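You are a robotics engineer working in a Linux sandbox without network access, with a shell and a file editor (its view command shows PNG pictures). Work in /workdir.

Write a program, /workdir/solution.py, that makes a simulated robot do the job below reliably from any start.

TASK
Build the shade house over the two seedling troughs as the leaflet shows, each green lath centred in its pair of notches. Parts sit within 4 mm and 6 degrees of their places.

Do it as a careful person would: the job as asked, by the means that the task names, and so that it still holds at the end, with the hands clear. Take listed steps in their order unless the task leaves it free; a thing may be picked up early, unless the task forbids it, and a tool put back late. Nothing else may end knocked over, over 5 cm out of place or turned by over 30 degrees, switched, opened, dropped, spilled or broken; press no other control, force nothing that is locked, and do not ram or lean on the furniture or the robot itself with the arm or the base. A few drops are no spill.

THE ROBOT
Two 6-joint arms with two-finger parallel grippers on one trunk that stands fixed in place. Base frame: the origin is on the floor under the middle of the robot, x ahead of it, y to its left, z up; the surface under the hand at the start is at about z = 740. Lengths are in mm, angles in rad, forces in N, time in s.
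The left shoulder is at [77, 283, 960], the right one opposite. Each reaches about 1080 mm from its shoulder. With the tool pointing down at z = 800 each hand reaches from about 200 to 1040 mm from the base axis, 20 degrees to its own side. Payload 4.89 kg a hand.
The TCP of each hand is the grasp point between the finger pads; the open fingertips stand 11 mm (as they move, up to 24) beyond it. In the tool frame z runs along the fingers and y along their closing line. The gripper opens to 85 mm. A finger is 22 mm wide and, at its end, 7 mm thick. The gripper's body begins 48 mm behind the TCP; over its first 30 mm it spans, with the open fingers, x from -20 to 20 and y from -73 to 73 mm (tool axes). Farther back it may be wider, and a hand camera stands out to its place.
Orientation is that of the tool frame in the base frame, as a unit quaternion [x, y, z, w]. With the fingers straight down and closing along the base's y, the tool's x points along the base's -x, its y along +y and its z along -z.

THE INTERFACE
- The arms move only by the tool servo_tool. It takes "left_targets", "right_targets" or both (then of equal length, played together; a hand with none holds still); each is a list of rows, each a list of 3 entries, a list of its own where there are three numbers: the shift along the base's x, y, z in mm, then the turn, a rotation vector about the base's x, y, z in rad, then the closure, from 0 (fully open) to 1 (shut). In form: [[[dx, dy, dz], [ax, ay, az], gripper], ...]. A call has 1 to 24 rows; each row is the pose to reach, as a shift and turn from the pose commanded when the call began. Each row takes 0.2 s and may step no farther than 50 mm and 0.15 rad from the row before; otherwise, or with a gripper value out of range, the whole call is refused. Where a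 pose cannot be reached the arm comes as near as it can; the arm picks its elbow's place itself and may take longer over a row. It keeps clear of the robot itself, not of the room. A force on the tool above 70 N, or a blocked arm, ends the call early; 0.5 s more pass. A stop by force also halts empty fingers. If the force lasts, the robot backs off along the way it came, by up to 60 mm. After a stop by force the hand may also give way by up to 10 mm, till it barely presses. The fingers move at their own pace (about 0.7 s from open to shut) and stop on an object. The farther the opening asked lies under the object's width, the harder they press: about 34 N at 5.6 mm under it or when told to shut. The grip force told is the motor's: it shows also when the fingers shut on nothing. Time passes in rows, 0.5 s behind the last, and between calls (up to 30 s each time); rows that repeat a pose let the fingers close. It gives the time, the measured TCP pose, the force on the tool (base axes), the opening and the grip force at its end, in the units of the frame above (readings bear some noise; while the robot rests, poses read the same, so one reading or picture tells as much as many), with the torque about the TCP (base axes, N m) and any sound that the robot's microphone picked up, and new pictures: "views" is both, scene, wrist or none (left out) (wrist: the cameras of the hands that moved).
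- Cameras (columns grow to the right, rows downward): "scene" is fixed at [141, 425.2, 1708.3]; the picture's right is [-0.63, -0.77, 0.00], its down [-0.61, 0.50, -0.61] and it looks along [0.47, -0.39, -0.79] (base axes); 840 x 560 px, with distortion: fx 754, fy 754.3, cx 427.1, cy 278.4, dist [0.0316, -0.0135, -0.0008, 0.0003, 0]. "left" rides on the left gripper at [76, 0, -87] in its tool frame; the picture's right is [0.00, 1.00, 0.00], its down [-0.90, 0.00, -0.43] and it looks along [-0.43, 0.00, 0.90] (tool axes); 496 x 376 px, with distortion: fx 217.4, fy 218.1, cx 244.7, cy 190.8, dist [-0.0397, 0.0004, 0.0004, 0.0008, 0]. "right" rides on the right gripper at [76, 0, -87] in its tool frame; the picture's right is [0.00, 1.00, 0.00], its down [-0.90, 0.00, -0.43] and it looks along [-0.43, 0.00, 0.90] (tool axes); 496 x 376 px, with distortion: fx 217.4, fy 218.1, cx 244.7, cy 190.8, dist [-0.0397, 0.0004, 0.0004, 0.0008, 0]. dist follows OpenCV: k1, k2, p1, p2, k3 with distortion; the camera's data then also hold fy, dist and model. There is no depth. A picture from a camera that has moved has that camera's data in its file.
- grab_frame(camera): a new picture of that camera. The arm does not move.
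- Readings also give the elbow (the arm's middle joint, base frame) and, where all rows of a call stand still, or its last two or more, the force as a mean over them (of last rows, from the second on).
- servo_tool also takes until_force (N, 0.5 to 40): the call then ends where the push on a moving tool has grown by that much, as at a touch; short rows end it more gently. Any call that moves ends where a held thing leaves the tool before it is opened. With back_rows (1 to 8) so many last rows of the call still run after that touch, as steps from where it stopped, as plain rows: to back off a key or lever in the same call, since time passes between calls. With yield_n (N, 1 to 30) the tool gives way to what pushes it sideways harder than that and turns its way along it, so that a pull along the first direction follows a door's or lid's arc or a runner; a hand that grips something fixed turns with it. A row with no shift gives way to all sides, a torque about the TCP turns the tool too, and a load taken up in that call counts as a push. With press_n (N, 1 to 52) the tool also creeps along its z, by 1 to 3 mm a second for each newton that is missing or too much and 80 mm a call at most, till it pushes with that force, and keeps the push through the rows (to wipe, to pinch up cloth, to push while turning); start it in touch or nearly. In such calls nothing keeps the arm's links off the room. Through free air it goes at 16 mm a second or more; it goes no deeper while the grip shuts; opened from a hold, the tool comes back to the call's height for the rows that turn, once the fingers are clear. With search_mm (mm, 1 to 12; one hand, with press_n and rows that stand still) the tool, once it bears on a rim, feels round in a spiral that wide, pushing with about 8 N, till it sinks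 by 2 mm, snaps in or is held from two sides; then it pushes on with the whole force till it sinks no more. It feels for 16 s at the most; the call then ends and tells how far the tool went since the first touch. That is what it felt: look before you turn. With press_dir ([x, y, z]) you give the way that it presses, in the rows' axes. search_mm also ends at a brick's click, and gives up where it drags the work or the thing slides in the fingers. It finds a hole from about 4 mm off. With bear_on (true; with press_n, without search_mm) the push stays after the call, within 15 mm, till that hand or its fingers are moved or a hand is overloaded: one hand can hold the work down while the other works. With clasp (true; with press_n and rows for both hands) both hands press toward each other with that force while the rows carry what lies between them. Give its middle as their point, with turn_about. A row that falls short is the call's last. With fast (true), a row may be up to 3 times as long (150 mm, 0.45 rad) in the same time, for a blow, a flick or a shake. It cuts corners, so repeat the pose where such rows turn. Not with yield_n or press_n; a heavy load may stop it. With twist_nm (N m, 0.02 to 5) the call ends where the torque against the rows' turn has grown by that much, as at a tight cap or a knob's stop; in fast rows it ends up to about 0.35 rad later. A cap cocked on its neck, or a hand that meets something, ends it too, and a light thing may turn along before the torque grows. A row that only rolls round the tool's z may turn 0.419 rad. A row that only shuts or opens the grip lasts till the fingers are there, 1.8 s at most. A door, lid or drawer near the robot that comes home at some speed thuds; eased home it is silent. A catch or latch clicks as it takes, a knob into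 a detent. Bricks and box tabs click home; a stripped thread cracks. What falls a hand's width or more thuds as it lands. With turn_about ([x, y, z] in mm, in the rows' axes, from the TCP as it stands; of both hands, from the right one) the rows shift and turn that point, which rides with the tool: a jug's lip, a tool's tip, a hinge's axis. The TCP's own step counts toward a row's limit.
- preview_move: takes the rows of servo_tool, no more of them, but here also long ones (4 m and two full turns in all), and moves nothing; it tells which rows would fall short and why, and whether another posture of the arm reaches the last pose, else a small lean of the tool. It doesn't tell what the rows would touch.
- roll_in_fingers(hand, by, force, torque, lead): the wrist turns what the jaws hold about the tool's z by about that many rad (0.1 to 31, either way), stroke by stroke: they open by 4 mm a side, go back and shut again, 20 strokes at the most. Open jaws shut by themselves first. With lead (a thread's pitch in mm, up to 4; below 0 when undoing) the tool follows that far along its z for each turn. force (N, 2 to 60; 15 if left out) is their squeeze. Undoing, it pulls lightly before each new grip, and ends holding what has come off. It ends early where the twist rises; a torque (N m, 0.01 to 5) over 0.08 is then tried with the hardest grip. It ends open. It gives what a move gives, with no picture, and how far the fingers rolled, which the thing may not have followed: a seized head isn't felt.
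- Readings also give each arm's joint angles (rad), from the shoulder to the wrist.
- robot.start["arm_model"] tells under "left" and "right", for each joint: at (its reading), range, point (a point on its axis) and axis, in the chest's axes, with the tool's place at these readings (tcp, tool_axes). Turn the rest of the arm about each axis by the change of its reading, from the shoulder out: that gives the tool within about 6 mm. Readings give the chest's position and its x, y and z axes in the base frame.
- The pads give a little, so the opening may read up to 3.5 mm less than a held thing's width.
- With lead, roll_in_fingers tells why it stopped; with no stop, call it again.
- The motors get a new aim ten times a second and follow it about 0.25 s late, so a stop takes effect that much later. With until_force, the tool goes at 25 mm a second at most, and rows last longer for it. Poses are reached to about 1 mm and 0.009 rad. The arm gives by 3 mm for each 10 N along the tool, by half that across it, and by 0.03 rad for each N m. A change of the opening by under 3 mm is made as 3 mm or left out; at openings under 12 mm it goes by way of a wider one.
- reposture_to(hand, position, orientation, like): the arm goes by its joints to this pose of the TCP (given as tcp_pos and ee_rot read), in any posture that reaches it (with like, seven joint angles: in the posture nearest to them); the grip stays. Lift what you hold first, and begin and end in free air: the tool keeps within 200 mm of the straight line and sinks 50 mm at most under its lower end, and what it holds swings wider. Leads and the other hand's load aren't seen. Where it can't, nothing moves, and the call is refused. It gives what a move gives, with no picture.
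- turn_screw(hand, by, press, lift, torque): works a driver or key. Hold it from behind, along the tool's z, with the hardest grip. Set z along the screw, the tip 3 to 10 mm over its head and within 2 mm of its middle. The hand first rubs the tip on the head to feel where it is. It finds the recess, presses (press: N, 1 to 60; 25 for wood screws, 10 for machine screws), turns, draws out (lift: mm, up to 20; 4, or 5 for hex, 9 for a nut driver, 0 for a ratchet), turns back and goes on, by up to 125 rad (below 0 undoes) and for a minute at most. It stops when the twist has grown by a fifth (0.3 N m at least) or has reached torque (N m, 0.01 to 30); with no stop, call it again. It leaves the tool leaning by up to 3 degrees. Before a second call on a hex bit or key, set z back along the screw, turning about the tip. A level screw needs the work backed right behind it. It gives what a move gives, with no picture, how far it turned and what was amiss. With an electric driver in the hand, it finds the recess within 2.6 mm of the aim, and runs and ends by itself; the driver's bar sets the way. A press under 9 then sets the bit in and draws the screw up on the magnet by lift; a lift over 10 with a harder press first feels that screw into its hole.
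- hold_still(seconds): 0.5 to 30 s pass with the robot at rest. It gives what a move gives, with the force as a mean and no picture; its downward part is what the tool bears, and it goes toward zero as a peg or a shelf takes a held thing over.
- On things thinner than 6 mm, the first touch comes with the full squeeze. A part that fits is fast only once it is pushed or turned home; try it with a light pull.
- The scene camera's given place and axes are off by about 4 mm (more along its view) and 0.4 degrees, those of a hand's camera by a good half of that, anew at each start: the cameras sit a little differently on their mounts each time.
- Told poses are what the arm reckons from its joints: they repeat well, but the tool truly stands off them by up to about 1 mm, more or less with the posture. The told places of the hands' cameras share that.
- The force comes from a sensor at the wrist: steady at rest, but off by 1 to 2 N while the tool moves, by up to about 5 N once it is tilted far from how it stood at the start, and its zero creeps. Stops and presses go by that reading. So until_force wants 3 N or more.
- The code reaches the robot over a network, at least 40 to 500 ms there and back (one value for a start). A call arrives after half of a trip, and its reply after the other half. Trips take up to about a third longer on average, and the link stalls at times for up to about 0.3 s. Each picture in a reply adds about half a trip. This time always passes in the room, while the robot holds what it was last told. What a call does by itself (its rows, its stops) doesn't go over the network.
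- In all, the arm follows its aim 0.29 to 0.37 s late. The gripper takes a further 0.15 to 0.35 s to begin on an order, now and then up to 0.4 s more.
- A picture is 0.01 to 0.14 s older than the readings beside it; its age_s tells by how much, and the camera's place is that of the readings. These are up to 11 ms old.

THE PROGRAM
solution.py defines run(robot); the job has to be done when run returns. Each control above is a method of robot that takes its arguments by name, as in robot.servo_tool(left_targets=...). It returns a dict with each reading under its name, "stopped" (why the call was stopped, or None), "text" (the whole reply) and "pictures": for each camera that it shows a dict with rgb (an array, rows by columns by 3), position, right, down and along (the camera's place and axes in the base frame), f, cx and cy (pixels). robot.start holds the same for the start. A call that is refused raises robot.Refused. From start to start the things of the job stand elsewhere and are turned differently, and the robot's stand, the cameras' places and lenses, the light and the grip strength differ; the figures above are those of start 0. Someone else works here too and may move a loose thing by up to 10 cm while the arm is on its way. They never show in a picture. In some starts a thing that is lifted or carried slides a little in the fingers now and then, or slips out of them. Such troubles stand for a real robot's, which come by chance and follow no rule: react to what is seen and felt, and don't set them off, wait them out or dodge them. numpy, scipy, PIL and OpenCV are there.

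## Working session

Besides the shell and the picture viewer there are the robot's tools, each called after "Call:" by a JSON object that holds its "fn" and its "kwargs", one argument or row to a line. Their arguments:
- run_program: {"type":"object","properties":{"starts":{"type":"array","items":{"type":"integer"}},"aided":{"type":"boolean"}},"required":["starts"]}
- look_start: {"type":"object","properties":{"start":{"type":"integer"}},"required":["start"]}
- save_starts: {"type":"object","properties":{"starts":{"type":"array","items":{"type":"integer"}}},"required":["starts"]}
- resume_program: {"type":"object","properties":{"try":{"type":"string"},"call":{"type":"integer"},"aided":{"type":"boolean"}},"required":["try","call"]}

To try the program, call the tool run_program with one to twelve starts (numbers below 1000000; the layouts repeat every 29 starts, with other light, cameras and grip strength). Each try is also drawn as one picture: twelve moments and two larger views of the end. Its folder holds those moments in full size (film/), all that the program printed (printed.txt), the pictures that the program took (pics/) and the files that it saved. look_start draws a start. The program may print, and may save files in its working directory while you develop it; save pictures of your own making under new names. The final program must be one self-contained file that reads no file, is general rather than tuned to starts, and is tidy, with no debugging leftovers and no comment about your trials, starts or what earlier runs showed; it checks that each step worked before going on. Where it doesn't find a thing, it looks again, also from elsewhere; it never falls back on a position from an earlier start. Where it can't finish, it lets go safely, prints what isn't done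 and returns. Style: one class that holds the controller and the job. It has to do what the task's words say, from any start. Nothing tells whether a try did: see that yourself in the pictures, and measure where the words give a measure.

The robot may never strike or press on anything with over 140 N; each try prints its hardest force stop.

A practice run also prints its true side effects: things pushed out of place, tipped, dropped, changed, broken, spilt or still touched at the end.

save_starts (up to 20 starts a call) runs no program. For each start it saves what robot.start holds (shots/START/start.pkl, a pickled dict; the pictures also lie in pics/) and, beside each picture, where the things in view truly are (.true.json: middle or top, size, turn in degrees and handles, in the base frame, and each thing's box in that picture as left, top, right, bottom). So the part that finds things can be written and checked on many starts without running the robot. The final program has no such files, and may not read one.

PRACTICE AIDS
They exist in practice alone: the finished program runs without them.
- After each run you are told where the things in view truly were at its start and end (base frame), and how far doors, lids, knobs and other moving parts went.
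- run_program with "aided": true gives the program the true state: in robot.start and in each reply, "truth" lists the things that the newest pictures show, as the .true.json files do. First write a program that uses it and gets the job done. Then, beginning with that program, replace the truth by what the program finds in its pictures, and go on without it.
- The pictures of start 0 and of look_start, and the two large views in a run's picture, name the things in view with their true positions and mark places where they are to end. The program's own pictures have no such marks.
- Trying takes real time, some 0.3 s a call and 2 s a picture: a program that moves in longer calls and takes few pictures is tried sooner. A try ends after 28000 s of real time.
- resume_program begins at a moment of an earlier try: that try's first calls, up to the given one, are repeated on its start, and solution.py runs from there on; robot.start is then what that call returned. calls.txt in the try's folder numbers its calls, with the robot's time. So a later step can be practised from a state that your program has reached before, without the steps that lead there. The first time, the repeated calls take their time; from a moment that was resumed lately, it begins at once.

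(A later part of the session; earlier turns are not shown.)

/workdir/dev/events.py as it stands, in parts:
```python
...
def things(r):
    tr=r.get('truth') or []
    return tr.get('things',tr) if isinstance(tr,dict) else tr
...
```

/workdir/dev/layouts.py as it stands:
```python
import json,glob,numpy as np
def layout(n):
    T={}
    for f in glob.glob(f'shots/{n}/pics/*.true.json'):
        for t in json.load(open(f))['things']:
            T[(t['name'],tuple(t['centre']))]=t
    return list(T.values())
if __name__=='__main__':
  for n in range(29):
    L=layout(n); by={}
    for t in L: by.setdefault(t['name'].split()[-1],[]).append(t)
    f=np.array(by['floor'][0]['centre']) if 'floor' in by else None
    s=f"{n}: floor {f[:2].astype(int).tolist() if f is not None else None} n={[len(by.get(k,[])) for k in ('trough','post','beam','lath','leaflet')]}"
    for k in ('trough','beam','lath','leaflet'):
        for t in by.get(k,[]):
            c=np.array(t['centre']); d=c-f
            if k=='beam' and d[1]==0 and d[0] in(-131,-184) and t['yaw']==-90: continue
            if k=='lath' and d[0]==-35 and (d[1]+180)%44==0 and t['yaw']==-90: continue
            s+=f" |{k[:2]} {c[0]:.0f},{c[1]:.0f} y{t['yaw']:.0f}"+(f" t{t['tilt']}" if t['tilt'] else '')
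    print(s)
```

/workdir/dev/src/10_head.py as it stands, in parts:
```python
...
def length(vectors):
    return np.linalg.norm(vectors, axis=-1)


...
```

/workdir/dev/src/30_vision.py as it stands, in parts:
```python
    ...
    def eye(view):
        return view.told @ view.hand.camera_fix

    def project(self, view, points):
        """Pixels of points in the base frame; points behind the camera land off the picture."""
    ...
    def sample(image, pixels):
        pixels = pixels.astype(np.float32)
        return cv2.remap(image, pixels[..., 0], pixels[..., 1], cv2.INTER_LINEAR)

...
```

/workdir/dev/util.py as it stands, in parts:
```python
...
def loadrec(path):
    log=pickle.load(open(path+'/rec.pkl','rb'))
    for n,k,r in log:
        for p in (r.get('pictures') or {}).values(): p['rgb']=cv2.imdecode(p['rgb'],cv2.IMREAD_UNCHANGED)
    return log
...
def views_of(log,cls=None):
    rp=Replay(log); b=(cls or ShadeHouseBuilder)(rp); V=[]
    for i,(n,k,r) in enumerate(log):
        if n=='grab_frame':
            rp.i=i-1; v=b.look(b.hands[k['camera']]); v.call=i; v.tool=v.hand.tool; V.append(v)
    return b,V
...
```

```bash
cd /workdir && cat dev/src/60_job.py
```

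```text
    # --------------------------------------------------------------- handling

    def reach_down(self, hand, part, tool, height):
        """Lowers the open fingers to this height above the grip, and gives up if they meet anything."""
        if self.feel(hand, self.backed_off(tool, height), 6.0, 5.0):
            self.glide(hand, self.backed_off(tool, HOVER))
            self.lose(part)
            raise RuntimeError(f"the fingers met something beside a {part.kind}")

    def pick_up(self, plan):
        """Looks at the part from just above it, takes it as planned and lifts it."""
        hand, part, grip = plan.hand, plan.part, plan.grip
        hand.opening, planned, tool = plan.gap, part.pose, part.pose @ plan.turn @ grip.take
        hand.tried += [tool, plan.goal @ grip.hold]
        if not self.travel(hand, self.backed_off(tool, HOVER)):
            raise RuntimeError(f"a {part.kind} is out of the arm's reach")
        top = max(pose[2, 3] + np.abs(pose[2, :3]) @ half + radius for pose, half, radius in self.solids(part))
        self.reach_down(hand, part, tool, min(top + 8 - carry(tool, self.tip_reach(plan.gap) * UP)[2], HOVER - 5))
        views, known = [self.look(hand)], len(self.things())
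        self.check_things(views)
        if len(self.things()) == known:
            self.refit(part, views, (0.7, 0.7, 0.3, 0.2, 0.2, 0.5), (4, 4, 0.7, 1, 1, 2))
        if len(self.things()) < known or max(apart(part.pose, planned)) > 5:
            self.note("  moved", part.kind, planned[:3, 3].round(1), None if part.pose is None else part.pose[:3, 3].round(1))
            self.glide(hand, self.backed_off(tool, HOVER))
            raise RuntimeError("something has been moved")
        self.note("take", part.kind, hand.name, round(plan.cost, 1), part.pose[:3, 3].round(1), (part.pose - planned)[:3, 3].round(1), plan.gap)
        tool = part.pose @ plan.turn @ grip.take
        self.reach_down(hand, part, tool, 0.0)
        self.set_opening(hand, 0.0)
        if abs(hand.gap - grip.width) > 4.5:
            self.set_opening(hand, max(plan.gap, hand.gap + RELEASE))
            self.glide(hand, self.backed_off(tool, HOVER))
            self.lose(part)
            raise RuntimeError(f"the fingers did not close on a {part.kind}")
        if part.seat is not None:
            part.seat.part = part.seat = None
        hand.load, hand.width, hand.grip = part, grip.width, grip.hold @ inverse(tool) @ hand.tool
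        self.glide(hand, raised(hand.tool, LIFT), 12.0)

    def measure_grip(self, hand, view, bias):
        """Finds out from the hand's own picture how the part sits in the fingers."""
        part, tool = hand.load, hand.tool
        expected = part.pose = tool @ inverse(hand.grip)
        pads, play = tool @ frame((0, 0, self.tip_reach(hand.width) - 8)), 1.0 if part.kind == "trough" else 0.4
        starts = [pads @ spin("y", pitch) @ inverse(pads) @ expected @ frame((shift, 0, 0))
                  for shift in (-7, 0, 7) for pitch in range(-40, 41, 4)]
        found = self.refit(part, [view], (0.8, play, 0.8, 0.3, 0.5, 0.3), (5, play, 5, 0.3, 5, 0.5), starts, tool[:3, :3], bias)
        change = inverse(tool) @ part.pose @ inverse(expected) @ tool
        self.note("  grip", round(found.share, 2), int(found.count), (tool[:3, :3].T @ (part.pose - expected)[:3, 3]).round(1), np.degrees(turn_of(change)).round(1))
        if found.share < 0.45 or found.count < 12:
            part.pose = expected
            raise RuntimeError(f"it does not show how a {part.kind} sits in the fingers")
        hand.grip = inverse(part.pose) @ tool

    def show_against_board(self, hand, tool):
        """Goes to the nearest pose about this one from which the held post's foot shows against the dark board."""
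        others = [thing for thing in self.things() if thing is not hand.load and thing.kind != "lath"]
        for shift in np.vstack([circle((0, 0), distance, 12) for distance in (35, 60, 90, 130, 180)]):
            place = frame((*shift, 20)) @ tool
            foot = min(carry(place @ inverse(hand.grip), np.outer((-60, 60), (1, 0, 0))), key=lambda end: end[2])
            eye = carry(place, np.array(CAMERA))
            rays = np.c_[circle(foot[:2], 16, 8), np.full(8, foot[2])] - eye
            ground = eye + rays * (TABLE_Z + BOARD + 2 - eye[2]) / rays[:, 2:]
            inside = np.abs(carry(inverse(self.board.pose), ground)) < np.add(SIZE["board"], 10) / 2
            if inside.all() and not self.hidden(eye, ground, others).any() and self.travel(hand, place):
                return

    def let_go(self, hand):
        part, hand.load = hand.load, None
        self.set_opening(hand, hand.width + RELEASE)
        self.glide(hand, self.backed_off(hand.tool, HOVER), 15.0)
        return part

    def line_up(self, hand, seat, goal, bias):
        """The tool pose that puts the held part into its seat, as pictures from just above it show."""
        part, height = hand.load, SEAT_DEPTH[seat.kind] + 18
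        for _ in range(3):
            if seat.kind == "post":
                self.show_against_board(hand, raised(goal @ hand.grip, height))
                self.measure_grip(hand, self.look(hand), bias)
                goal = self.nearest_turn(seat.kind, goal, part.pose)
            if not self.travel(hand, raised(goal @ hand.grip, height)):
                raise RuntimeError(f"the seat of a {seat.kind} is out of the arm's reach")
            view = self.look(hand)
            self.check_things([view])
            if self.floor.pose is None:
                raise RuntimeError("the house has been moved")
            self.measure_grip(hand, view, 0.25 if seat.kind == "post" else bias)
            goal = self.nearest_turn(seat.kind, self.seat_pose(seat), part.pose)
            tool = goal @ hand.grip
            distance, angle = apart(raised(tool, hand.tool[2, 3] - tool[2, 3]), hand.tool)
            self.note("  off", (tool - hand.tool)[:3, 3].round(1), round(angle, 1))
            if distance < 4 and angle < 2.5:
                break
        return tool

    def insert(self, hand, seat, goal):
        """Lines the held part up over its seat by sight and lowers it by touch; tells whether it went right home."""
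        depth = SEAT_DEPTH[seat.kind]
        for attempt, (along, across) in enumerate(NUDGES):
            tool = self.line_up(hand, seat, goal, 0.0 if attempt else 0.12)
            goal, axes = tool @ inverse(hand.grip), self.floor.pose @ spin("z", 90 * (seat.kind == "lath"))
            tool = frame(axes[:3, :3] @ (along, across, 0)) @ tool
            things = [thing for thing in self.things() if thing is not hand.load]
            room = self.clearance(self.robot_spheres(hand, [tool], hand.width + RELEASE), things, 0.5)
            if room < -2.5:
                raise RuntimeError(f"a {seat.kind} has slid too far in the fingers")
            self.glide(hand, raised(tool, depth + 4))
            for force in (4.0, 8.0):
                touched = self.feel(hand, raised(tool, -5), force)
                short = hand.tool[2, 3] - tool[2, 3]
                self.note("  felt", touched, round(short, 1), (hand.tool - tool)[:2, 3].round(1))
                if short < (0.25 + 0.06 * attempt) * depth + 0.5 - room:
                    return short < 0.3 * depth
            self.glide(hand, raised(tool, depth + 18), 10.0)
        raise RuntimeError(f"a {seat.kind} did not go into its place")

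    def set_aside(self, hand):
        """Lays the held part down, as flat as the grip allows, on a free spot or else right below the hand."""
        part, tools, slopes = hand.load, [], []
        others = [thing for thing in self.things() if thing is not part]
        turns = SYMMETRIES[part.kind][::2] if part.kind == "post" else SYMMETRIES[part.kind]
        for spot, turn, slope in itertools.product(self.free_spots(part), turns, (0, -15, 15, -30, 30)):
            lift = SIZE[part.kind][0] / 2 * abs(np.sin(np.radians(slope)))
            tools.append(raised(spot, lift) @ spin("y", slope) @ turn @ hand.grip)
            slopes.append(abs(slope))
        if tools:
            strains = self.strain(hand, np.array(tools)) + slopes
            _, index, _ = self.best_pose(hand, tools, strains, [(hand.width + RELEASE, 0.0)], others)
            if index is not None:
                self.travel(hand, raised(tools[index], LIFT))
        self.feel(hand, raised(hand.tool, TABLE_Z - hand.tool[2, 3]), 4.0, 4.0)
        self.lose(self.let_go(hand))

    def move_aside(self, part):
        """Takes a part to a free spot, tipping it toward its right way up; tells whether there is a way to."""
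        side_up, goals, costs = self.lies_on(part), [], []
        rolls = {0: [0], 90: [-38], -90: [38]}.get(side_up, [-116, 116])
        for spot, turn, roll in itertools.product(self.free_spots(part), (0, 180), rolls):
            pose = spot @ spin("z", turn) @ spin("x", roll)
            sunk = np.abs(pose[2, :3]) @ SIZE[part.kind] / 2 - SIZE[part.kind][2] / 2
            for height in (1, 4, 8, 14, 20) if roll else (0,):
                goals.append(raised(pose, sunk + height))
                costs.append(height / 3)
        plan = self.plan([part], goals, np.array(costs)) if goals else None
        if plan is None:
            return False
        self.pick_up(plan)
        hand = plan.hand
        if not self.travel(hand, raised(plan.goal @ hand.grip, LIFT)):
            raise RuntimeError("a free spot is out of the arm's reach")
        self.feel(hand, plan.goal @ hand.grip, 5.0, 4.0)
        self.lose(self.let_go(hand))
        return True

    def build_in(self, parts, seat):
        """Puts one of these parts into the seat and checks it; tells whether there is a way to."""
        goals = [self.seat_pose(seat) @ turn for turn in SYMMETRIES[seat.kind][:24]]
        plan = self.plan([part for part in parts if self.lies_on(part) == 0], goals)
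        if plan is None:
            return False
        hand = plan.hand
        self.pick_up(plan)
        home = self.insert(hand, seat, plan.goal)
        part = self.let_go(hand)
        part.pose = self.nearest_turn(seat.kind, self.seat_pose(seat), part.pose)
        views = [self.look(hand)]
        self.check_things(views)
        if home and part.pose is not None and self.floor.pose is not None:
            found = self.refit(part, views, (0.7, 0.7, 0.5, 0.5, 0.5, 0.5), (4, 4, 4, 3, 3, 2))
            self.note("  put", round(found.share, 2), int(found.count), part.pose[:3, 3].round(1))
            if found.share > 0.55:
                self.count_if_seated(part)
        if part.seat is not None:
            for hand in self.hands.values():
                hand.tried = []
        elif part.pose is not None:
            self.lose(part)
        return True

    def advance(self, seats, loose):
        """Gets one of the loose parts, strays first, into one of the seats, or at least to a better place."""
        for strayed in (True, False):
            parts = [part for part in loose if part.strayed == strayed]
            if any(self.build_in(parts, seat) for seat in seats) or any(map(self.move_aside, parts)):
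                return
        for part in loose:
            self.lose(part)
        raise RuntimeError(f"there is no way to take a {seats[0].kind}")

    def inspect(self):
        """Looks the finished house over and tells whether every part still sits where it belongs."""
        views = self.look_round(self.floor.pose[:3, 3] + 140 * UP, 50, 130)
        self.check_things(views)
        for part in self.things("lath"):
            part.seat.part = part.seat = None
            self.refit(part, views, (0.7, 0.7, 0.5, 0.5, 0.5, 0.5), (4, 4, 4, 3, 3, 2))
            self.count_if_seated(part)
        return all(seat.part for seat in self.seats)

    # ------------------------------------------------------------------ the job

    def step(self):
        """Does the next thing that is to be done, and tells whether to go on."""
        for hand in self.hands.values():
            if hand.load is not None:
                self.set_aside(hand)
        empty = [seat for seat in self.seats if seat.part is None]
        kind = empty[0].kind if empty else None
        loose = [part for part in self.things(kind) if part.seat is None]
        for part in self.missing():
            needed = part.kind in ("board", "rack", "floor") or (part.kind == kind and not loose)
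            if part.searches < (3 if needed else 1):
                self.search(part)
                return True
            if needed:
                print(f"A {part.kind} is not to be found.")
                return False
        if not empty:
            return not self.inspect()
        self.advance([seat for seat in empty if seat.kind == kind], loose)
        return True

    def build(self):
        self.survey()
        setbacks = 0
        for _ in range(90):
            try:
                if not self.step():
                    return
            except RuntimeError as setback:
                print("Setback:", setback)
                setbacks += 1
            if setbacks > 24 or self.bumps > 3:
                break
        print("Too many attempts have failed.")

    def run(self):
        try:
            self.build()
        except (RuntimeError, self.robot.Refused) as reason:
            print("Stopping:", reason)
        for hand in self.hands.values():
            try:
                if hand.load is not None:
                    self.set_aside(hand)
                self.park(hand)
            except (RuntimeError, self.robot.Refused) as reason:
                print(f"The {hand.name} hand could not be cleared:", reason)
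        empty = [seat.kind for seat in self.seats if seat.part is None]
        if not self.seats:
            print("Not done: nothing has been built.")
        elif empty:
            print("Not done:", ", ".join(f"{empty.count(kind)} x {kind}" for kind in dict.fromkeys(empty)))
        else:
            print("The shade house is built.")


def run(robot):
    ShadeHouseBuilder(robot).run()
```

```bash
cd /workdir && cat dev/drop_run.py dev/dev_run.py dev/rec.py dev/ed.py dev/replay.py dev/story.py dev/build.py; ls; ls dev; ls runs 2>/dev/null | tail -20
```

```text
import random
def run(robot):
    rec = Recorder(robot)
    b = ShadeHouseBuilder(rec)
    lines = []
    def note(*w):
        lines.append(f"[{len(rec.log)}] " + " ".join(str(x) for x in w))
    b.note = note
    import builtins
    real = builtins.print
    globals()['print'] = lambda *w: note('PRINT', *w)
    rng = random.Random(float(robot.start['pictures']['left']['rgb'].sum()))
    plain = rec.__getattr__('servo_tool')
    st = dict(left=None, load=None, n=0)
    def servo_tool(**kw):
        h = 'left' if 'left_targets' in kw else 'right'; hand = b.hands[h]; key = h + '_targets'; rows = kw[key]
        if hand.load is None: st['load'] = None; return plain(**kw)
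        if st['load'] is None:
            st['load'] = hand.load; kind = hand.load.kind
            st['left'] = rng.randint(3, 15) if rng.random() < CHANCE[kind] and st['n'] < 5 and not hasattr(hand.load, 'fell') else None
        if st['left'] is None or 'until_force' in kw or len(rows) < 2: return plain(**kw)
        if st['left'] >= len(rows): st['left'] -= len(rows); return plain(**kw)
        k = st['left']; st['left'] = None; st['n'] += 1; hand.load.fell = True
        opened = 1 - (hand.width + 5) / 85
        rows = [[r[0], r[1], r[2] if i < k - 1 else opened] for i, r in enumerate(rows[:k + 2])]
        plain(**{key: (rows + [rows[-1]] * 3)[:24]})
        r = dict(plain(**{key: [[[0, 0, 0], [0, 0, 0], 1.0]] * 3}))
        r['stopped'] = 'the held thing left the tool'
        note('DROP', hand.load.kind); return r
    rec.servo_tool = servo_tool
    try:
        b.run()
    except Exception:
        note(traceback.format_exc()); real(traceback.format_exc()[-600:])
    finally:
        rec.save(); open('notes.txt', 'w').write("\n".join(lines) + "\n"); real([l for l in lines if 'PRINT' in l][-2:])
CHANCE = dict(trough=0.3, post=0.45, beam=0.4, lath=0.2)
def run(robot):
    rec = Recorder(robot)
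    b = ShadeHouseBuilder(rec)
    lines = []
    def note(*w):
        lines.append(f"[{len(rec.log)}] " + " ".join(str(x) for x in w))
    b.note = note
    import builtins
    real = builtins.print
    globals()['print'] = lambda *w: (note('PRINT', *w), real(*w))
    try:
        b.run()
    except Exception:
        note(traceback.format_exc()); real(traceback.format_exc()[-600:])
    finally:
        rec.save(); open('notes.txt', 'w').write("\n".join(lines) + "\n")
import pickle, time, traceback, atexit
class Recorder:
    def __init__(s, robot):
        s._r = robot; s.start = robot.start; s.Refused = robot.Refused; s.log = [('start', {}, robot.start)]
    def __getattr__(s, name):
        def call(**kw):
            r = getattr(s._r, name)(**kw); s.log.append((name, kw, r)); return r
        return call
    def save(s):
        out = []
        for name, kw, r in s.log:
            r = dict(r)
            if r.get('pictures'):
                r['pictures'] = {k: dict(p, rgb=cv2.imencode('.png', np.ascontiguousarray(p['rgb']))[1]) for k, p in r['pictures'].items()}
            out.append((name, kw, r))
        pickle.dump(out, open('rec.pkl', 'wb'))
def sub(path,old,new,count=1):
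    s=open(path).read(); assert old in s,(path,old[:60]); open(path,'w').write(s.replace(old,new) if count==0 else s.replace(old,new,count))
def between(path,a,b,new):
    s=open(path).read(); i=s.index(a); j=s.index(b,i) if b else len(s); open(path,'w').write(s[:i]+new+s[j:])
H,A,V,F,P,J=['/workdir/dev/src/'+n for n in('10_head.py','20_arm.py','30_vision.py','40_find.py','50_plan.py','60_job.py')]
"""Replays a recorded run with the source of that run; returns the builder at the first departure or at call `upto`."""
from util import *
class Halt(BaseException): pass
def replay(run,upto=10**9,current=False,show=False):
    log=loadrec(run); ns={}
    src=source() if current else open(run+'/solution.py').read().split('import pickle, time, traceback')[0]
    exec(src,ns); ns['print']=lambda *a:None
    class R(Replay):
        def __getattr__(s,name):
            def call(**kw):
                if s.i>=min(upto,len(s.log)): raise Halt()
                n,k,r=s.log[s.i]
                if n!=name: print('departs at',s.i); raise Halt()
                s.i+=1; return r
            return call
    rp=R(log); b=ns['ShadeHouseBuilder'](rp); b.note=(lambda *a:print(rp.i,*a)) if show else lambda *a:None
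    try: b.run()
    except Halt: pass
    return b,log
def dump(b,path):
    d={k:v for k,v in vars(b).items() if k not in('robot','note','outlines','grip_tables','hand_shapes')}; pickle.dump(d,open(path,'wb'))
def restore(path,log):
    rp=Replay(log); b=ShadeHouseBuilder(rp); vars(b).update(pickle.load(open(path,'rb'))); b.note=lambda *a:None; return b
if __name__=='__main__':
    b,log=replay(sys.argv[1],int(sys.argv[2])); dump(b,sys.argv[3])
import sys,re
for run in sys.argv[1:]:
    out=[]
    for l in open(run+'/notes.txt'):
        m=re.match(r'\[(\d+)\]\s+(\w+)(.*)',l)
        if not m: out.append(l.strip()[:80]); continue
        n,w,rest=int(m[1]),m[2],m[3]; v=[float(x) for x in re.findall(r'-?\d+\.?\d*(?:e[-+]\d+)?',rest)]; t=rest.split()
        if w=='take': out.append(f"\n[{n}]T{t[0][:2]}{t[1][0].upper()}{t[2]}@{v[1]:.0f},{v[2]:.0f},{v[3]:.0f}")
        elif w=='found' and out: out.append(f"F{t[0][:2]}@{v[0]:.0f},{v[1]:.0f},{v[2]:.0f}"+(f"^{v[5]:.2f}" if .02<abs(v[5])<.999 else '')+(f"r{v[8]:.2f}" if v[8]<.99 and t[0]!='post' else ''))
        elif w=='DROP': out.append('DROP')
        elif w=='felt' and abs(v[0])>1.9: out.append(f"f{v[0]}")
        elif w=='grip' and (v[0]<.6 or max(map(abs,v[2:]))>3): out.append(f"g{v[0]}({v[2]:.0f},{v[4]:.0f},{v[6]:.0f}d)")
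        elif w=='misfit' and max(map(abs,v[:-1]))>2: out.append(f"m{max(map(abs,v[:-1]))}/{v[-1]}")
        elif w=='put': out.append(f"p{v[0]}")
        elif w in('PRINT','STOP','push') and 'slipped' not in rest and 'left the tool' not in rest: out.append(f'<{n}'+rest.replace('Setback: ','')[:44]+'>')
        elif w=='STOP': out.append('SLIP')
    lines=[l.strip() for l in ' '.join(out).split('\n') if l.strip()]
    print('==',run,'\n'+'\n'.join(l[:330] for l in lines if not re.fullmatch(r'\[\d+\]T\S+ p(0\.[6-9]\d?|1\.0)',l)))
import sys,glob
def source():
    return ''.join(open(f).read() for f in sorted(glob.glob('/workdir/dev/src/*.py')))
if __name__=='__main__':
    s=source()
    for extra in sys.argv[1:]: s+='\n\n'+open(extra).read()
    open('/workdir/solution.py','w').write(s)
dev
pics
runs
shots
solution.py
start0
v
base0.py
build.py
calls.py
col.py
crop.py
dev_run.py
drop_run.py
ed.py
events.py
layouts.py
m1.py
m2.py
m3.py
pics.py
rec.py
replay.py
sheet.py
sim.py
sim2.py
src
src_v11
stats.py
story.py
survey_run.py
t1.py
t10.py
t11.py
t12.py
t13.py
t14.py
t15.py
t16.py
t17.py
t18.py
t19.py
t2.py
t20.py
t21.py
t22.py
t3.py
t4.py
t5.py
t6.py
t7.py
t8.py
t9.py
tr.py
util.py
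vis0.py
010_start110
011_start118
011_start120
011_start124
011_start127
011_start129
011_start130
011_start133
011_start137
012_start118
012_start120
012_start124
012_start127
012_start137
013_start142
013_start143
013_start146
013_start149
013_start152
013_start155
```

```bash
cd /workdir && cat dev/util.py dev/pics.py dev/crop.py dev/events.py; ls runs/013_start142 runs/013_start142/film | head -40; python dev/story.py runs/013_start142 runs/013_start149
```

```text
import sys,pickle,time,glob; sys.path.insert(0,'/workdir/dev')
from build import source
exec(source())
from layouts import layout
from PIL import Image
np.set_printoptions(precision=2,suppress=True,linewidth=200)
def loadrec(path):
    log=pickle.load(open(path+'/rec.pkl','rb'))
    for n,k,r in log:
        for p in (r.get('pictures') or {}).values(): p['rgb']=cv2.imdecode(p['rgb'],cv2.IMREAD_UNCHANGED)
    return log
class Replay:
    Refused=RuntimeError
    def __init__(s,log): s.log=log; s.start=log[0][2]; s.i=1
    def __getattr__(s,name):
        def call(**kw):
            n,k,r=s.log[s.i]; assert n==name,(s.i,n,name); s.i+=1; return r
        return call
def views_of(log,cls=None):
    rp=Replay(log); b=(cls or ShadeHouseBuilder)(rp); V=[]
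    for i,(n,k,r) in enumerate(log):
        if n=='grab_frame':
            rp.i=i-1; v=b.look(b.hands[k['camera']]); v.call=i; v.tool=v.hand.tool; V.append(v)
    return b,V
def overlay(res,scale=2):
    out={}
    for view,t in res.traces:
        if id(view) not in out:
            im=np.clip(view.image,0,255)*(0.6+0.4*view.clear[...,None])
            out[id(view)]=cv2.resize(im.astype(np.uint8),None,fx=scale,fy=scale,interpolation=cv2.INTER_CUBIC)
        im=out[id(view)]
        for p,a,o,f in zip(t.pixel,t.across,t.offset,t.found):
            q=(p+0.5)*scale-0.5; e=(p+a*o+0.5)*scale-0.5
            cv2.circle(im,tuple(int(round(x)) for x in q),1,(0,0,255) if f>0.25 and abs(o)<1 else (255,0,0),-1)
            if f>0.25: cv2.line(im,tuple(int(round(x)) for x in q),tuple(int(round(x)) for x in e),(0,255,255),1)
    return list(out.values())
def tile(ims,path='/workdir/v/a.png',cols=2):
    h,w=ims[0].shape[:2]; W=np.zeros((h*((len(ims)+cols-1)//cols),w*cols,3),np.uint8)
    for i,im in enumerate(ims): W[(i//cols)*h:(i//cols+1)*h,(i%cols)*w:(i%cols+1)*w]=im if im.ndim==3 else im[...,None]
    Image.fromarray(W).save(path)
from util import *
log=loadrec(sys.argv[1]); ims=[]; s=float(sys.argv[2])
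for c in map(int,sys.argv[3:]):
    while log[c][0]!='grab_frame': c+=1
    n,k,r=log[c]; p=list(r['pictures'].values())[0]['rgb']; im=cv2.resize(np.ascontiguousarray(p[...,:3]),None,fx=s,fy=s,interpolation=cv2.INTER_CUBIC)
    cv2.putText(im,str(c),(5,20),0,0.7,(255,0,0),2); ims.append(im)
tile(ims,cols=2 if s>1 or len(ims)<5 else 3)
"""crop.py RUN:key:after ... : crops round a stray part (by truth) in the pictures after a call."""
from events import *
ims=[]
for spec in sys.argv[1:]:
    run,key,a,x,y,z=spec.split(':'); log=loadrec('runs/'+run); b,V=views_of(log); n=0; c=np.array([x,y,z],float)
    for v in V:
        if v.call<int(a) or n>=4: continue
        px=b.project(v,c)
        if not(30<px[0]<466 and 30<px[1]<346) or b.sample(v.clear,px[None,None])[0,0]<.5: continue
        im=cv2.getRectSubPix(np.clip(v.image,0,255).astype(np.uint8),(150,150),tuple(map(float,px))); im=cv2.resize(im,None,fx=2,fy=2,interpolation=cv2.INTER_CUBIC)
        t=[t for t in things(log[v.call][2]) if key in t['name'] and length(t['centre']-c)<9]
        cv2.putText(im,f"{run[-3:]} {v.call} {t[0]['yaw'] if t else ''} {t[0]['tilt'] if t else ''}",(3,14),0,0.5,(255,0,0),1); ims.append(im); n+=1
    while len(ims)%4: ims.append(np.zeros((300,300,3),np.uint8))
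tile(ims,cols=4)
from util import *
def tool_of(r,h): return frame(r[h+'_tcp_pos'],Rotation.from_quat(r[h+'_ee_rot']).as_rotvec())
def things(r):
    tr=r.get('truth') or []
    return tr.get('things',tr) if isinstance(tr,dict) else tr
def events(run):
  log=pickle.load(open(run+'/rec.pkl','rb')); known=[]; last=log[0][2]; prev=None
  for i,(n,k,r) in enumerate(log):
    if n=='servo_tool':
        last=r
        if r['stopped'] and 'changed by as much' not in r['stopped']: print(i,'STOP',r['stopped'][:150])
        snd=[l for l in r['text'].split('\n') if 'sound' in l.lower() or 'heard' in l.lower()]
        if snd: print(i,snd)
        if max(r['left_gripper_force'],r['right_gripper_force'])<8: prev=None
        continue
    held=None
    for h in SIDE:
        if last[h+'_gripper_force']>8 and last[h+'_finger_gap']>8 and things(r):
            T=tool_of(last,h); held=min(things(r),key=lambda t:length(np.array(t['centre'])-T[:3,3]))
            now=np.r_[carry(inverse(T),np.array(held['centre'],float)),held.get('tilt',0)]
            if prev is not None and length(now[:3]-prev[:3])>2 or (prev is None and 3<now[3]<177): print(i,'INHAND',held['name'],None if prev is None else prev.round(1),now.round(1))
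            prev=now
    for t in things(r):
        if t is held: continue
        c=np.array(t['centre'],float)
        if not any(nm==t['name'] and length(c-x)<3 for nm,x in known):
            known.append((t['name'],c))
            if i>66 and not (abs(c[2]-{'trough':786,'post':827,'beam':891,'lath':899}.get(t['name'].split()[-1],0))<1.1): print(i,'NEW',t['name'],t['centre'],t.get('yaw'),t.get('tilt'))
if __name__=='__main__':
  for run in sys.argv[1:]: print('==',run); events(run)
runs/013_start142:
calls.txt
film
film.png
notes.txt
pics
printed.txt
rec.pkl
solution.py

runs/013_start142/film:
00_0s.png
01_25s.png
02_63s.png
03_106s.png
04_150s.png
05_191s.png
06_266s.png
07_331s.png
08_478s.png
09_595s.png
10_788s.png
11_859s.png
== runs/013_start142 
[76]TtrL0.4@600,297,765 DROP SLIP Ftr@612,267,765
[130]TpoL2.9@775,268,824 DROP SLIP
[212]TpoL3.3@775,208,824 DROP SLIP Fpo@790,-154,778^0.30
[267]TpoL0.3@775,328,824 DROP SLIP Fpo@742,-171,778^0.11
[340]TpoL0.7@773,387,824 p0.79 <497 A post is not to be found.> <498 Not done: 1 x post, 2 x beam, 6 x lath>
== runs/013_start149 
[76]TtrL0.4@709,365,762 g0.96(-2,5,0d) p0.9
[95]TpoL0.2@622,437,825 DROP SLIP
[213]TpoL0.2@624,377,825 p0.76 <365 A post is not to be found.> <366 Not done: 1 x post, 2 x beam, 6 x lath>
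```

View /workdir/start0/pics/000_scene.png

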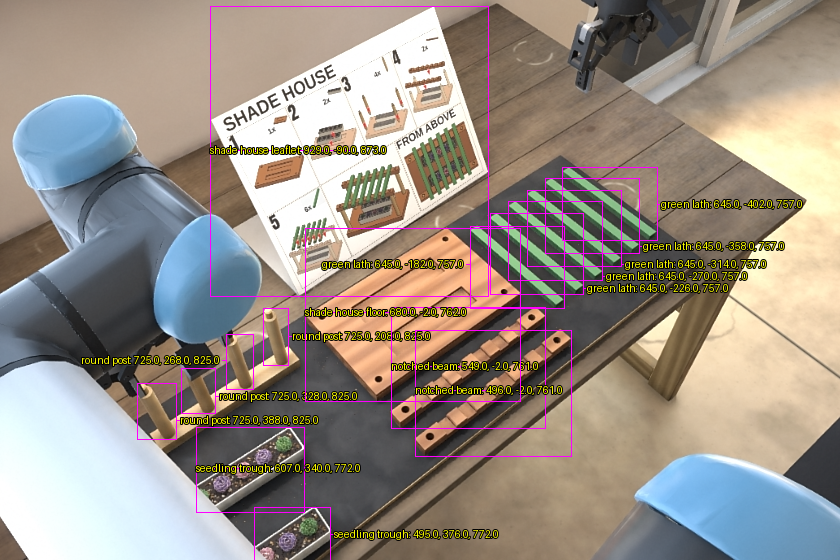

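```bash
cd /workdir/dev && cat > t23.py <<'EOF'
from events import *
run=sys.argv[1]; c=np.array(list(map(float,sys.argv[2:5])))
log=loadrec(run); b,V=views_of(log); ims=[]
for v in V:
    px=b.project(v,c)
    ts=[t for t in things(log[v.call][2]) if 'post' in t['name'] and t['centre'][2]<790]
    vis=(5<px[0]<490 and 5<px[1]<370) and b.sample(v.clear,px[None,None])[0,0]>.5
    if v.call>130 and (vis or ts): print(v.call,v.hand.name,b.eye(v)[:3,3].round(),px.round(),vis,[(t['centre'],t.get('yaw'),t.get('tilt')) for t in ts if length(np.array(t['centre'])-c)<200])
EOF
python t23.py ../runs/013_start142 998 274 749 | head -60
```

```text
139 right [ 774. -158. 1106.] [460. 216.] True []
142 right [ 688.  -72. 1105.] [406. 249.] True []
145 right [ 604. -157. 1106.] [429. 279.] True []
148 right [ 689. -241. 1106.] [481. 248.] True []
152 right [ 782. -195. 1054.] [460. 132.] True []
155 right [ 739.   -1. 1088.] [359. 190.] True []
158 right [ 580.   33. 1105.] [348. 287.] False []
161 right [ 469. -157. 1106.] [410. 315.] False []
164 right [ 579. -347. 1106.] [497. 282.] False []
167 right [ 799. -347. 1106.] [547. 204.] False []
171 left [ 519.  331. 1151.] [223. 289.] False []
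174 left [ 689.  301. 1152.] [233. 237.] False []
178 left [ 569.   30. 1151.] [341. 275.] True []
181 left [ 690.  331. 1152.] [220. 237.] False []
184 left [ 774.  313. 1130.] [231. 164.] True []
187 left [ 666.   71. 1132.] [352. 215.] True []
191 right [ 520. -331. 1151.] [465. 285.] True []
194 right [ 690. -301. 1151.] [484. 236.] True []
197 right [ 570.  -31. 1151.] [364. 274.] False []
200 right [ 689. -331. 1151.] [495. 234.] False []
203 right [ 777. -313. 1130.] [507. 163.] False []
206 right [ 666.  -70. 1133.] [368. 202.] True []
211 left [668. 210. 978.] [282. 229.] False []
220 left [ 686.  -40. 1057.] [463. 219.] True []
223 left [ 652.    7. 1088.] [390. 237.] True []
226 left [ 625. -116. 1107.] [414. 271.] True []
229 left [ 659. -154. 1090.] [479. 250.] True []
233 right [ 798. -156. 1022.] [508. 230.] False []
236 right [ 735.  -92. 1021.] [457. 262.] True []
239 right [ 671. -153. 1022.] [477. 286.] True []
242 right [ 736. -219. 1021.] [521. 260.] False []
246 right [ 766. -136.  944.] [-65. 465.] False []
252 right [ 636. -238.  944.] [410. 201.] True []
255 right [ 682. -157.  924.] [402. 198.] True []
261 right [ 682. -158.  959.] [398. 185.] True []
266 left [ 697.  327. 1010.] [214. 285.] True []
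272 left [ 609.  208. 1010.] [336. 308.] False []
277 left [ 762.  143. 1088.] [328. 186.] True [([998.0, 274.0, 749.0], -133.0, 90)]
280 left [ 741.  205. 1106.] [280. 230.] True [([998.0, 274.0, 749.0], -133.0, 90)]
283 left [ 657.  120. 1106.] [316. 262.] True [([998.0, 274.0, 749.0], -133.0, 90)]
286 left [ 681.   68. 1089.] [364. 225.] True [([998.0, 274.0, 749.0], -133.0, 90)]
289 left [909. 288. 950.] [243.  87.] True [([998.0, 274.0, 749.0], -133.0, 90)]
292 left [890. 342. 978.] [190. 144.] True [([998.0, 274.0, 749.0], -133.0, 90)]
295 left [826. 282. 977.] [244. 189.] True [([998.0, 274.0, 749.0], -133.0, 90)]
298 left [847. 232. 951.] [302. 147.] True [([998.0, 274.0, 749.0], -133.0, 90)]
303 right [ 752. -176. 1022.] [502. 253.] False [([998.0, 274.0, 749.0], -133.0, 90)]
306 right [ 687. -111. 1022.] [458. 281.] True [([998.0, 274.0, 749.0], -133.0, 90)]
309 right [ 624. -175. 1022.] [470. 303.] True [([998.0, 274.0, 749.0], -133.0, 90)]
312 right [ 688. -239. 1023.] [518. 277.] False [([998.0, 274.0, 749.0], -133.0, 90)]
317 right [ 737. -127.  932.] [-65. 504.] False [([998.0, 274.0, 749.0], -133.0, 90)]
325 right [590.  93. 937.] [171. 190.] True [([998.0, 274.0, 749.0], -133.0, 90)]
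328 right [708.  27. 917.] [230. 193.] True [([998.0, 274.0, 749.0], -133.0, 90)]
334 right [706.  26. 949.] [230. 177.] True [([998.0, 274.0, 749.0], -133.0, 90)]
339 left [ 699.  367. 1011.] [140. 269.] False [([998.0, 274.0, 749.0], -133.0, 90)]
347 left [ 575. -117. 1019.] [583. 212.] False [([998.0, 274.0, 749.0], -133.0, 90)]
350 left [593. -83. 998.] [585. 222.] False [([998.0, 274.0, 749.0], -133.0, 90)]
356 left [ 593.  -83. 1031.] [559. 210.] False [([998.0, 274.0, 749.0], -133.0, 90)]
360 right [ 734. -179. 1088.] [444. 188.] True [([998.0, 274.0, 749.0], -133.0, 90)]
363 right [ 714.  -72. 1106.] [410. 240.] True [([998.0, 274.0, 749.0], -133.0, 90)]
366 right [ 629. -156. 1106.] [434. 271.] True [([998.0, 274.0, 749.0], -133.0, 90)]
```

```bash
cd /workdir/dev && python pics.py ../runs/013_start142 1.3 184 277 289 295 && grep -n "" ../runs/013_start142/notes.txt | awk -F'[][]' '$2>270 && $2<316' | cut -c1-110 | head -70
```

```text
308:[273]   grip 0.95 34 [0.3 0.2 0.3] [ 0.1  0.  -0. ]
309:[275] DROP post
310:[275] STOP the held thing left the tool
311:[275] PRINT Setback: a post slipped out of the fingers
312:[287]   judge post False 0.67 127 0.98 [ 743.6 -174.2  776.1]
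313:[287]   judge post False 0.51 98 0.99 [ 744.9 -181.4  771.8]
314:[287]   judge post False 0.48 85 0.97 [ 743.1 -170.   777.5]
315:[287]   judge post False 0.38 61 0.79 [ 735.9 -141.1  809.8]
316:[287]   judge post False 0.35 54 0.8 [ 731.1 -127.   829.2]
317:[287]   judge post False 0.36 62 0.81 [986.  260.7 741.4]
318:[287]   judge post False 0.24 37 0.79 [980.8 246.9 764.3]
319:[287]   judge post False 0.41 56 0.6 [721.9 -87.4 873. ]
320:[287]   judge post False 0.25 20 0.63 [916.7 400.3 910.3]
321:[287]   judge post False 0.17 19 0.54 [1143.4  112.6  780. ]
322:[287]   judge post False 0.96 139 0.5 [996.6 272.9 748.2]
323:[287]   judge post False 0.3 34 0.55 [1144.8  296.4  758.2]
324:[287]   judge post False 0.18 19 0.54 [939.7 394.9 909.4]
325:[287]   judge post False 0.3 50 0.7 [1009.9  275.   770.4]
326:[287]   judge post False 0.25 39 0.68 [946.7 241.5 811.8]
327:[287]   judge post True 0.22 34 1.0 [799.1 118.9 825.4]
328:[287]   judge post False 0.27 40 1.0 [798.2 124.2 838.9]
329:[287]   judge post True 0.14 15 1.0 [ 660.1 -124.8  825.4]
330:[287]   judge post False 0.33 28 1.0 [ 659.4 -126.7  826.1]
331:[287]   judge post True 0.18 9 1.0 [659.5 119.7 825.4]
332:[287]   judge post False 0.38 24 1.0 [657.6 116.1 812.4]
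333:[287]   judge post True 0.92 47 1.0 [774.4 386.5 824.2]
334:[287]   judge post False 0.93 49 1.0 [774.5 386.6 824. ]
335:[287]   judge post True 0.2 30 1.0 [774.  326.  824.1]
336:[287]   judge post False 0.27 34 1.0 [771.3 327.4 818.1]
337:[287]   judge post True 0.17 31 1.0 [774.1 266.2 824.3]
338:[287]   judge post False 0.24 53 1.0 [769.5 254.8 831.3]
339:[287]   judge post True 0.14 23 1.0 [774.1 206.7 824.4]
340:[287]   judge post False 0.3 55 1.0 [769.1 199.5 835.9]
341:[299]   judge post False 0.95 190 0.22 [997.3 273.1 747.8]
342:[299]   judge post True 0.12 0 1.0 [799.7 119.1 825.4]
343:[299]   judge post False 0.39 2 1.0 [802.1 120.2 824.4]
344:[299]   judge post True 0.0 0 1.0 [ 659.5 -124.8  825.4]
345:[299]   judge post False 0.0 0 1.0 [ 659.5 -124.8  825.4]
346:[299]   judge post True 0.0 0 1.0 [659.7 119.2 825.4]
347:[299]   judge post False 0.0 0 1.0 [659.7 119.2 825.4]
348:[299]   judge post True 0.0 0 1.0 [773.8 386.8 824.4]
349:[299]   judge post False 0.0 0 1.0 [773.8 386.8 824.4]
350:[299]   judge post True 0.0 0 1.0 [773.9 326.8 824.4]
351:[299]   judge post False 0.0 0 1.0 [773.9 326.8 824.4]
352:[299]   judge post True 0.0 0 1.0 [773.9 266.8 824.4]
353:[299]   judge post False 0.0 0 1.0 [773.9 266.8 824.4]
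354:[299]   judge post True 0.0 0 1.0 [774.  206.8 824.4]
355:[299]   judge post False 0.0 0 1.0 [774.  206.8 824.4]
356:[299]   judge post False 0.67 127 0.98 [ 743.6 -174.2  776.1]
357:[299]   judge post False 0.51 98 0.99 [ 744.9 -181.4  771.8]
358:[299]   judge post False 0.48 85 0.97 [ 743.1 -170.   777.5]
359:[299]   judge post False 0.38 61 0.79 [ 735.9 -141.1  809.8]
360:[299]   judge post False 0.35 54 0.8 [ 731.1 -127.   829.2]
361:[299]   judge post False 0.41 56 0.6 [721.9 -87.4 873. ]
362:[299]   judge post False 0.21 62 0.5 [1150.7  160.6  753. ]
363:[299]   judge post False 0.23 75 0.54 [1150.8  290.9  752.9]
364:[299]   judge post False 0.15 33 0.51 [1145.6  126.   777. ]
365:[299]   judge post False 0.17 37 0.67 [1107.3  401.   747.4]
366:[299]   judge post False 0.15 45 0.51 [1148.7  227.   775.2]
367:[299]   judge post False 0.15 47 0.54 [1149.5  290.3  746.5]
368:[299]   judge post False 0.21 54 0.53 [878.9 255.5 908.7]
369:[299]   judge post False 0.21 44 0.63 [1021.6  512.   807.5]
370:[299]   judge post False 0.21 29 0.54 [871.6 445.7 866.5]
371:[299]   judge post True 0.22 34 1.0 [799.1 118.9 825.4]
372:[299]   judge post False 0.27 40 1.0 [798.2 124.2 838.9]
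373:[299]   judge post True 0.14 15 1.0 [ 660.1 -124.8  825.4]
374:[299]   judge post False 0.33 28 1.0 [ 659.4 -126.7  826.1]
375:[299]   judge post True 0.18 9 1.0 [659.5 119.7 825.4]
376:[299]   judge post False 0.38 24 1.0 [657.6 116.1 812.4]
377:[299]   judge post True 0.92 47 1.0 [774.4 386.5 824.2]
```

View /workdir/v/a.png

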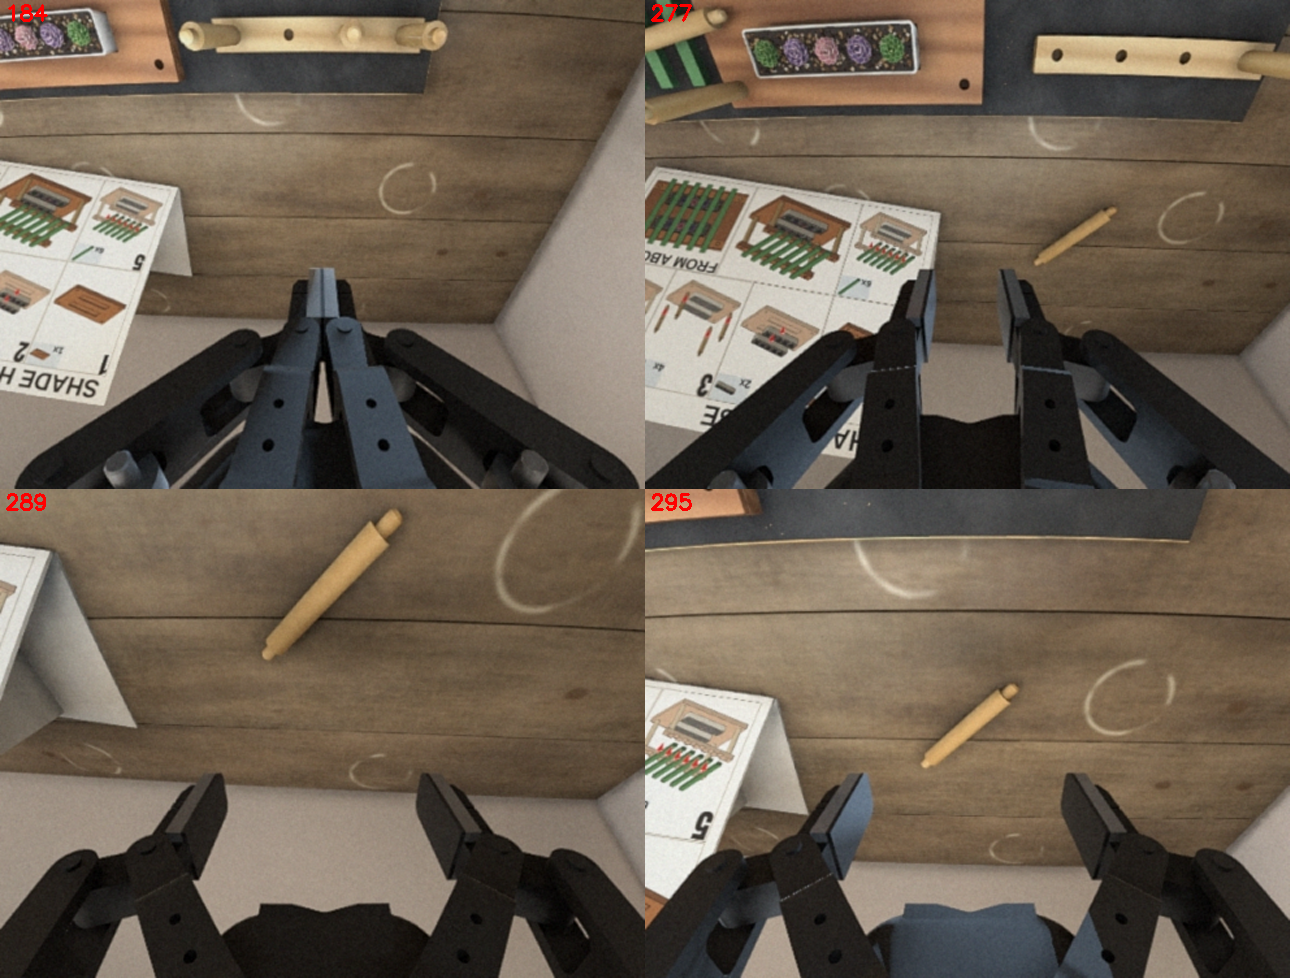

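```bash
cd /workdir && ls runs | awk -F_ '{print $1}' | uniq -c | tr '\n' ' '; echo; for r in runs/00[6-9]* runs/01[0-2]*; do if [ -f $r/notes.txt ] && grep -q "slipped" $r/notes.txt; then python dev/story.py $r | grep -E "==|SLIP" | cut -c1-200; fi; done
```

```text
      1 002       1 004       1 005       8 006       4 007       2 008       4 009       4 010       8 011       5 012       6 013 
== runs/009_start102 
[76]TtrL0.8@576,222,767 SLIP Ftr@600,194,765
== runs/010_start106 
[157]TpoL0.1@774,428,826 DROP SLIP Fpo@660,-23,832 m5.4/1.5 <177 Trying again: something has been moved> Fpo@772,428,827^0.99 <201 Trying again: something has been moved> <240 Stopping: a post is not 
== runs/010_start107 
[89]TtrL0.8@798,216,763 DROP SLIP <134 Stopping: a trough is not to be found> <136 Not done: 1 x trough, 4 x post, 2 x beam, 6>
== runs/010_start109 
[152]TpoL0.6@674,219,826 DROP SLIP <197 Stopping: a post is not to be found> <199 Not done: 2 x post, 2 x beam, 6 x lath>
== runs/011_start120 
[158]TpoL0.0@626,378,825 SLIP Fpo@502,174,824^0.99 <174 Trying again: something has been moved> Fpo@509,-74,828 <215 Stopping: a post is not to be found> <216 Not done: 1 x post, 2 x beam, 6 x lath>
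== runs/011_start124 
[97]TpoL0.1@675,308,825 SLIP Fpo@802,248,775^0.03 <114 Trying again: something has been moved> Fpo@814,260,776 <126 Trying again: something has been moved> Fpo@823,260,749
== runs/011_start127 
[66]TtrL1.1@617,320,767 SLIP Ftr@610,310,766
== runs/011_start130 
[89]TtrL0.4@728,322,766 SLIP Ftr@714,324,766
[280]TlaR1.1@745,-308,756 SLIP Fla@746,-307,756
[349]TlaR2.4@745,-132,756 SLIP Fla@744,-131,756
== runs/011_start133 
[380]TlaL4.2@490,47,757 SLIP Fla@491,51,758
== runs/012_start127 
[303]TlaR0.7@745,-226,757 SLIP Fla@745,-226,757
```

```bash
cd /workdir/dev && cat > t24.py <<'EOF'
"""colour of lying posts by truth"""
from events import *
import os
rows=[]
for run in sorted(glob.glob('../runs/0[01]*')):
    if not os.path.exists(run+'/notes.txt') or 'post slipped' not in open(run+'/notes.txt').read(): continue
    log=loadrec(run)
    try: b,V=views_of(log)
    except Exception as e: continue
    casts={l.split()[2]:np.array(eval(l[l.rindex('['):].replace('[ ','[').replace('  ',' ').replace(' ]',']').replace(' ]',']').replace(' ',','))) for l in open(run+'/notes.txt') if ' cast ' in l}
    seen={}
    for v in V:
        for t in things(log[v.call][2]):
            if 'post' in t['name'] and t.get('tilt',0)>60:
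                c=np.array(t['centre'],float); px=b.project(v,c+(0,0,3))
                if not(10<px[0]<486 and 10<px[1]<366) or b.sample(v.clear,px[None,None])[0,0]<.5 or length(b.eye(v)[:3,3]-c)>450: continue
                col=b.sample(v.image,px[None,None])[0,0]+10
                seen.setdefault(tuple((c//8*8).astype(int)),[]).append(np.r_[np.log(col[0]/col[1]),np.log(col[2]/col[1]),col[1]]-np.r_[casts.get(v.hand.name,(0,0)),0])
    for k,a in seen.items(): print(run[-12:],k,len(a),np.median(a,0).round(2))
EOF
python t24.py 2>&1 | tail -30
```

```text
010_start106 (np.int64(520), np.int64(256), np.int64(760)) 8 [  0.07  -0.22 247.8 ]
Traceback (most recent call last):
  File "/workdir/dev/t24.py", line 10, in <module>
    casts={l.split()[2]:np.array(eval(l[l.rindex('['):].replace('[ ','[').replace('  ',' ').replace(' ]',']').replace(' ]',']').replace(' ',','))) for l in open(run+'/notes.txt') if ' cast ' in l}
                                 ~~~~^^^^^^^^^^^^^^^^^^^^^^^^^^^^^^^^^^^^^^^^^^^^^^^^^^^^^^^^^^^^^^^^^^^^^^^^^^^^^^^^^^^^^^^^^^^^^^^^^^^^^^^^^^^^
  File "<string>", line 1
    [0.,,-0.01]
        ^
SyntaxError: invalid syntax
```

```bash
cd /workdir/dev && python - <<'EOF'
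s=open('t24.py').read()
i=s.index("    casts="); j=s.index("\n",i)
s=s[:i]+"    casts={l.split()[2]:np.array(l[l.rindex('[')+1:l.rindex(']')].split(),float) for l in open(run+'/notes.txt') if ' cast ' in l}"+s[j:]
s=s.replace("tuple((c//8*8).astype(int))","tuple((c//8*8).astype(int).tolist())")
open('t24.py','w').write(s)
EOF
python t24.py 2>&1 | tail -30; cat ../runs/011_start120/printed.txt | tail -5; python events.py ../runs/011_start120 | tail
```

```text
010_start106 (520, 256, 760) 8 [  0.07  -0.22 247.8 ]
010_start109 (632, 8, 776) 8 [  0.13  -0.25 208.67]
011_start120 (472, 208, 760) 10 [  0.07  -0.2  229.02]
011_start124 (816, 256, 744) 16 [  0.22  -0.33 153.9 ]
013_start142 (736, -176, 776) 32 [  0.14  -0.3  210.52]
013_start142 (784, -160, 776) 9 [  0.13  -0.29 217.44]
013_start142 (752, -208, 872) 1 [ 0.23 -0.38 97.56]
013_start142 (800, -128, 856) 1 [ 0.22 -0.41 89.41]
013_start142 (800, -128, 824) 42 [  0.19  -0.37 148.53]
013_start142 (992, 272, 744) 10 [  0.24  -0.42 155.41]
013_start142 (680, 184, 872) 1 [  0.24  -0.39 114.94]
013_start142 (800, 120, 856) 1 [  0.26  -0.42 112.42]
013_start142 (800, 120, 824) 23 [  0.23  -0.4  147.86]
013_start143 (824, 184, 744) 9 [  0.2   -0.31 201.93]
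013_start143 (656, -128, 872) 1 [ 0.26 -0.41 34.19]
013_start143 (744, -128, 856) 1 [ 0.31 -0.44 39.14]
013_start143 (744, -128, 824) 86 [  0.23  -0.42 130.61]
013_start143 (600, -152, 776) 17 [  0.05  -0.23 248.25]
013_start143 (600, -160, 776) 1 [  0.11  -0.26 222.51]
013_start143 (584, -160, 768) 12 [  0.18  -0.35 211.29]
013_start149 (632, 168, 776) 20 [ -0.03  -0.16 263.79]
013_start149 (624, 168, 776) 32 [  0.11  -0.26 226.61]
013_start152 (672, 232, 760) 18 [  0.12  -0.27 219.83]
013_start152 (672, 232, 784) 1 [  0.17  -0.3  200.88]
013_start152 (800, 168, 856) 1 [ 0.29 -0.38 73.72]
013_start152 (800, 168, 824) 94 [  0.24  -0.43 142.98]
Trying again: a post slipped out of the fingers
Trying again: something has been moved
Stopping: a post is not to be found
Not done: 1 x post, 2 x beam, 6 x lath
== ../runs/011_start120
161 STOP stopped in row 5 (left hand): the held thing left the tool; the commanded pose is now the measured one
165 NEW round post [477.0, 211.0, 761.0] -9.0 90
```

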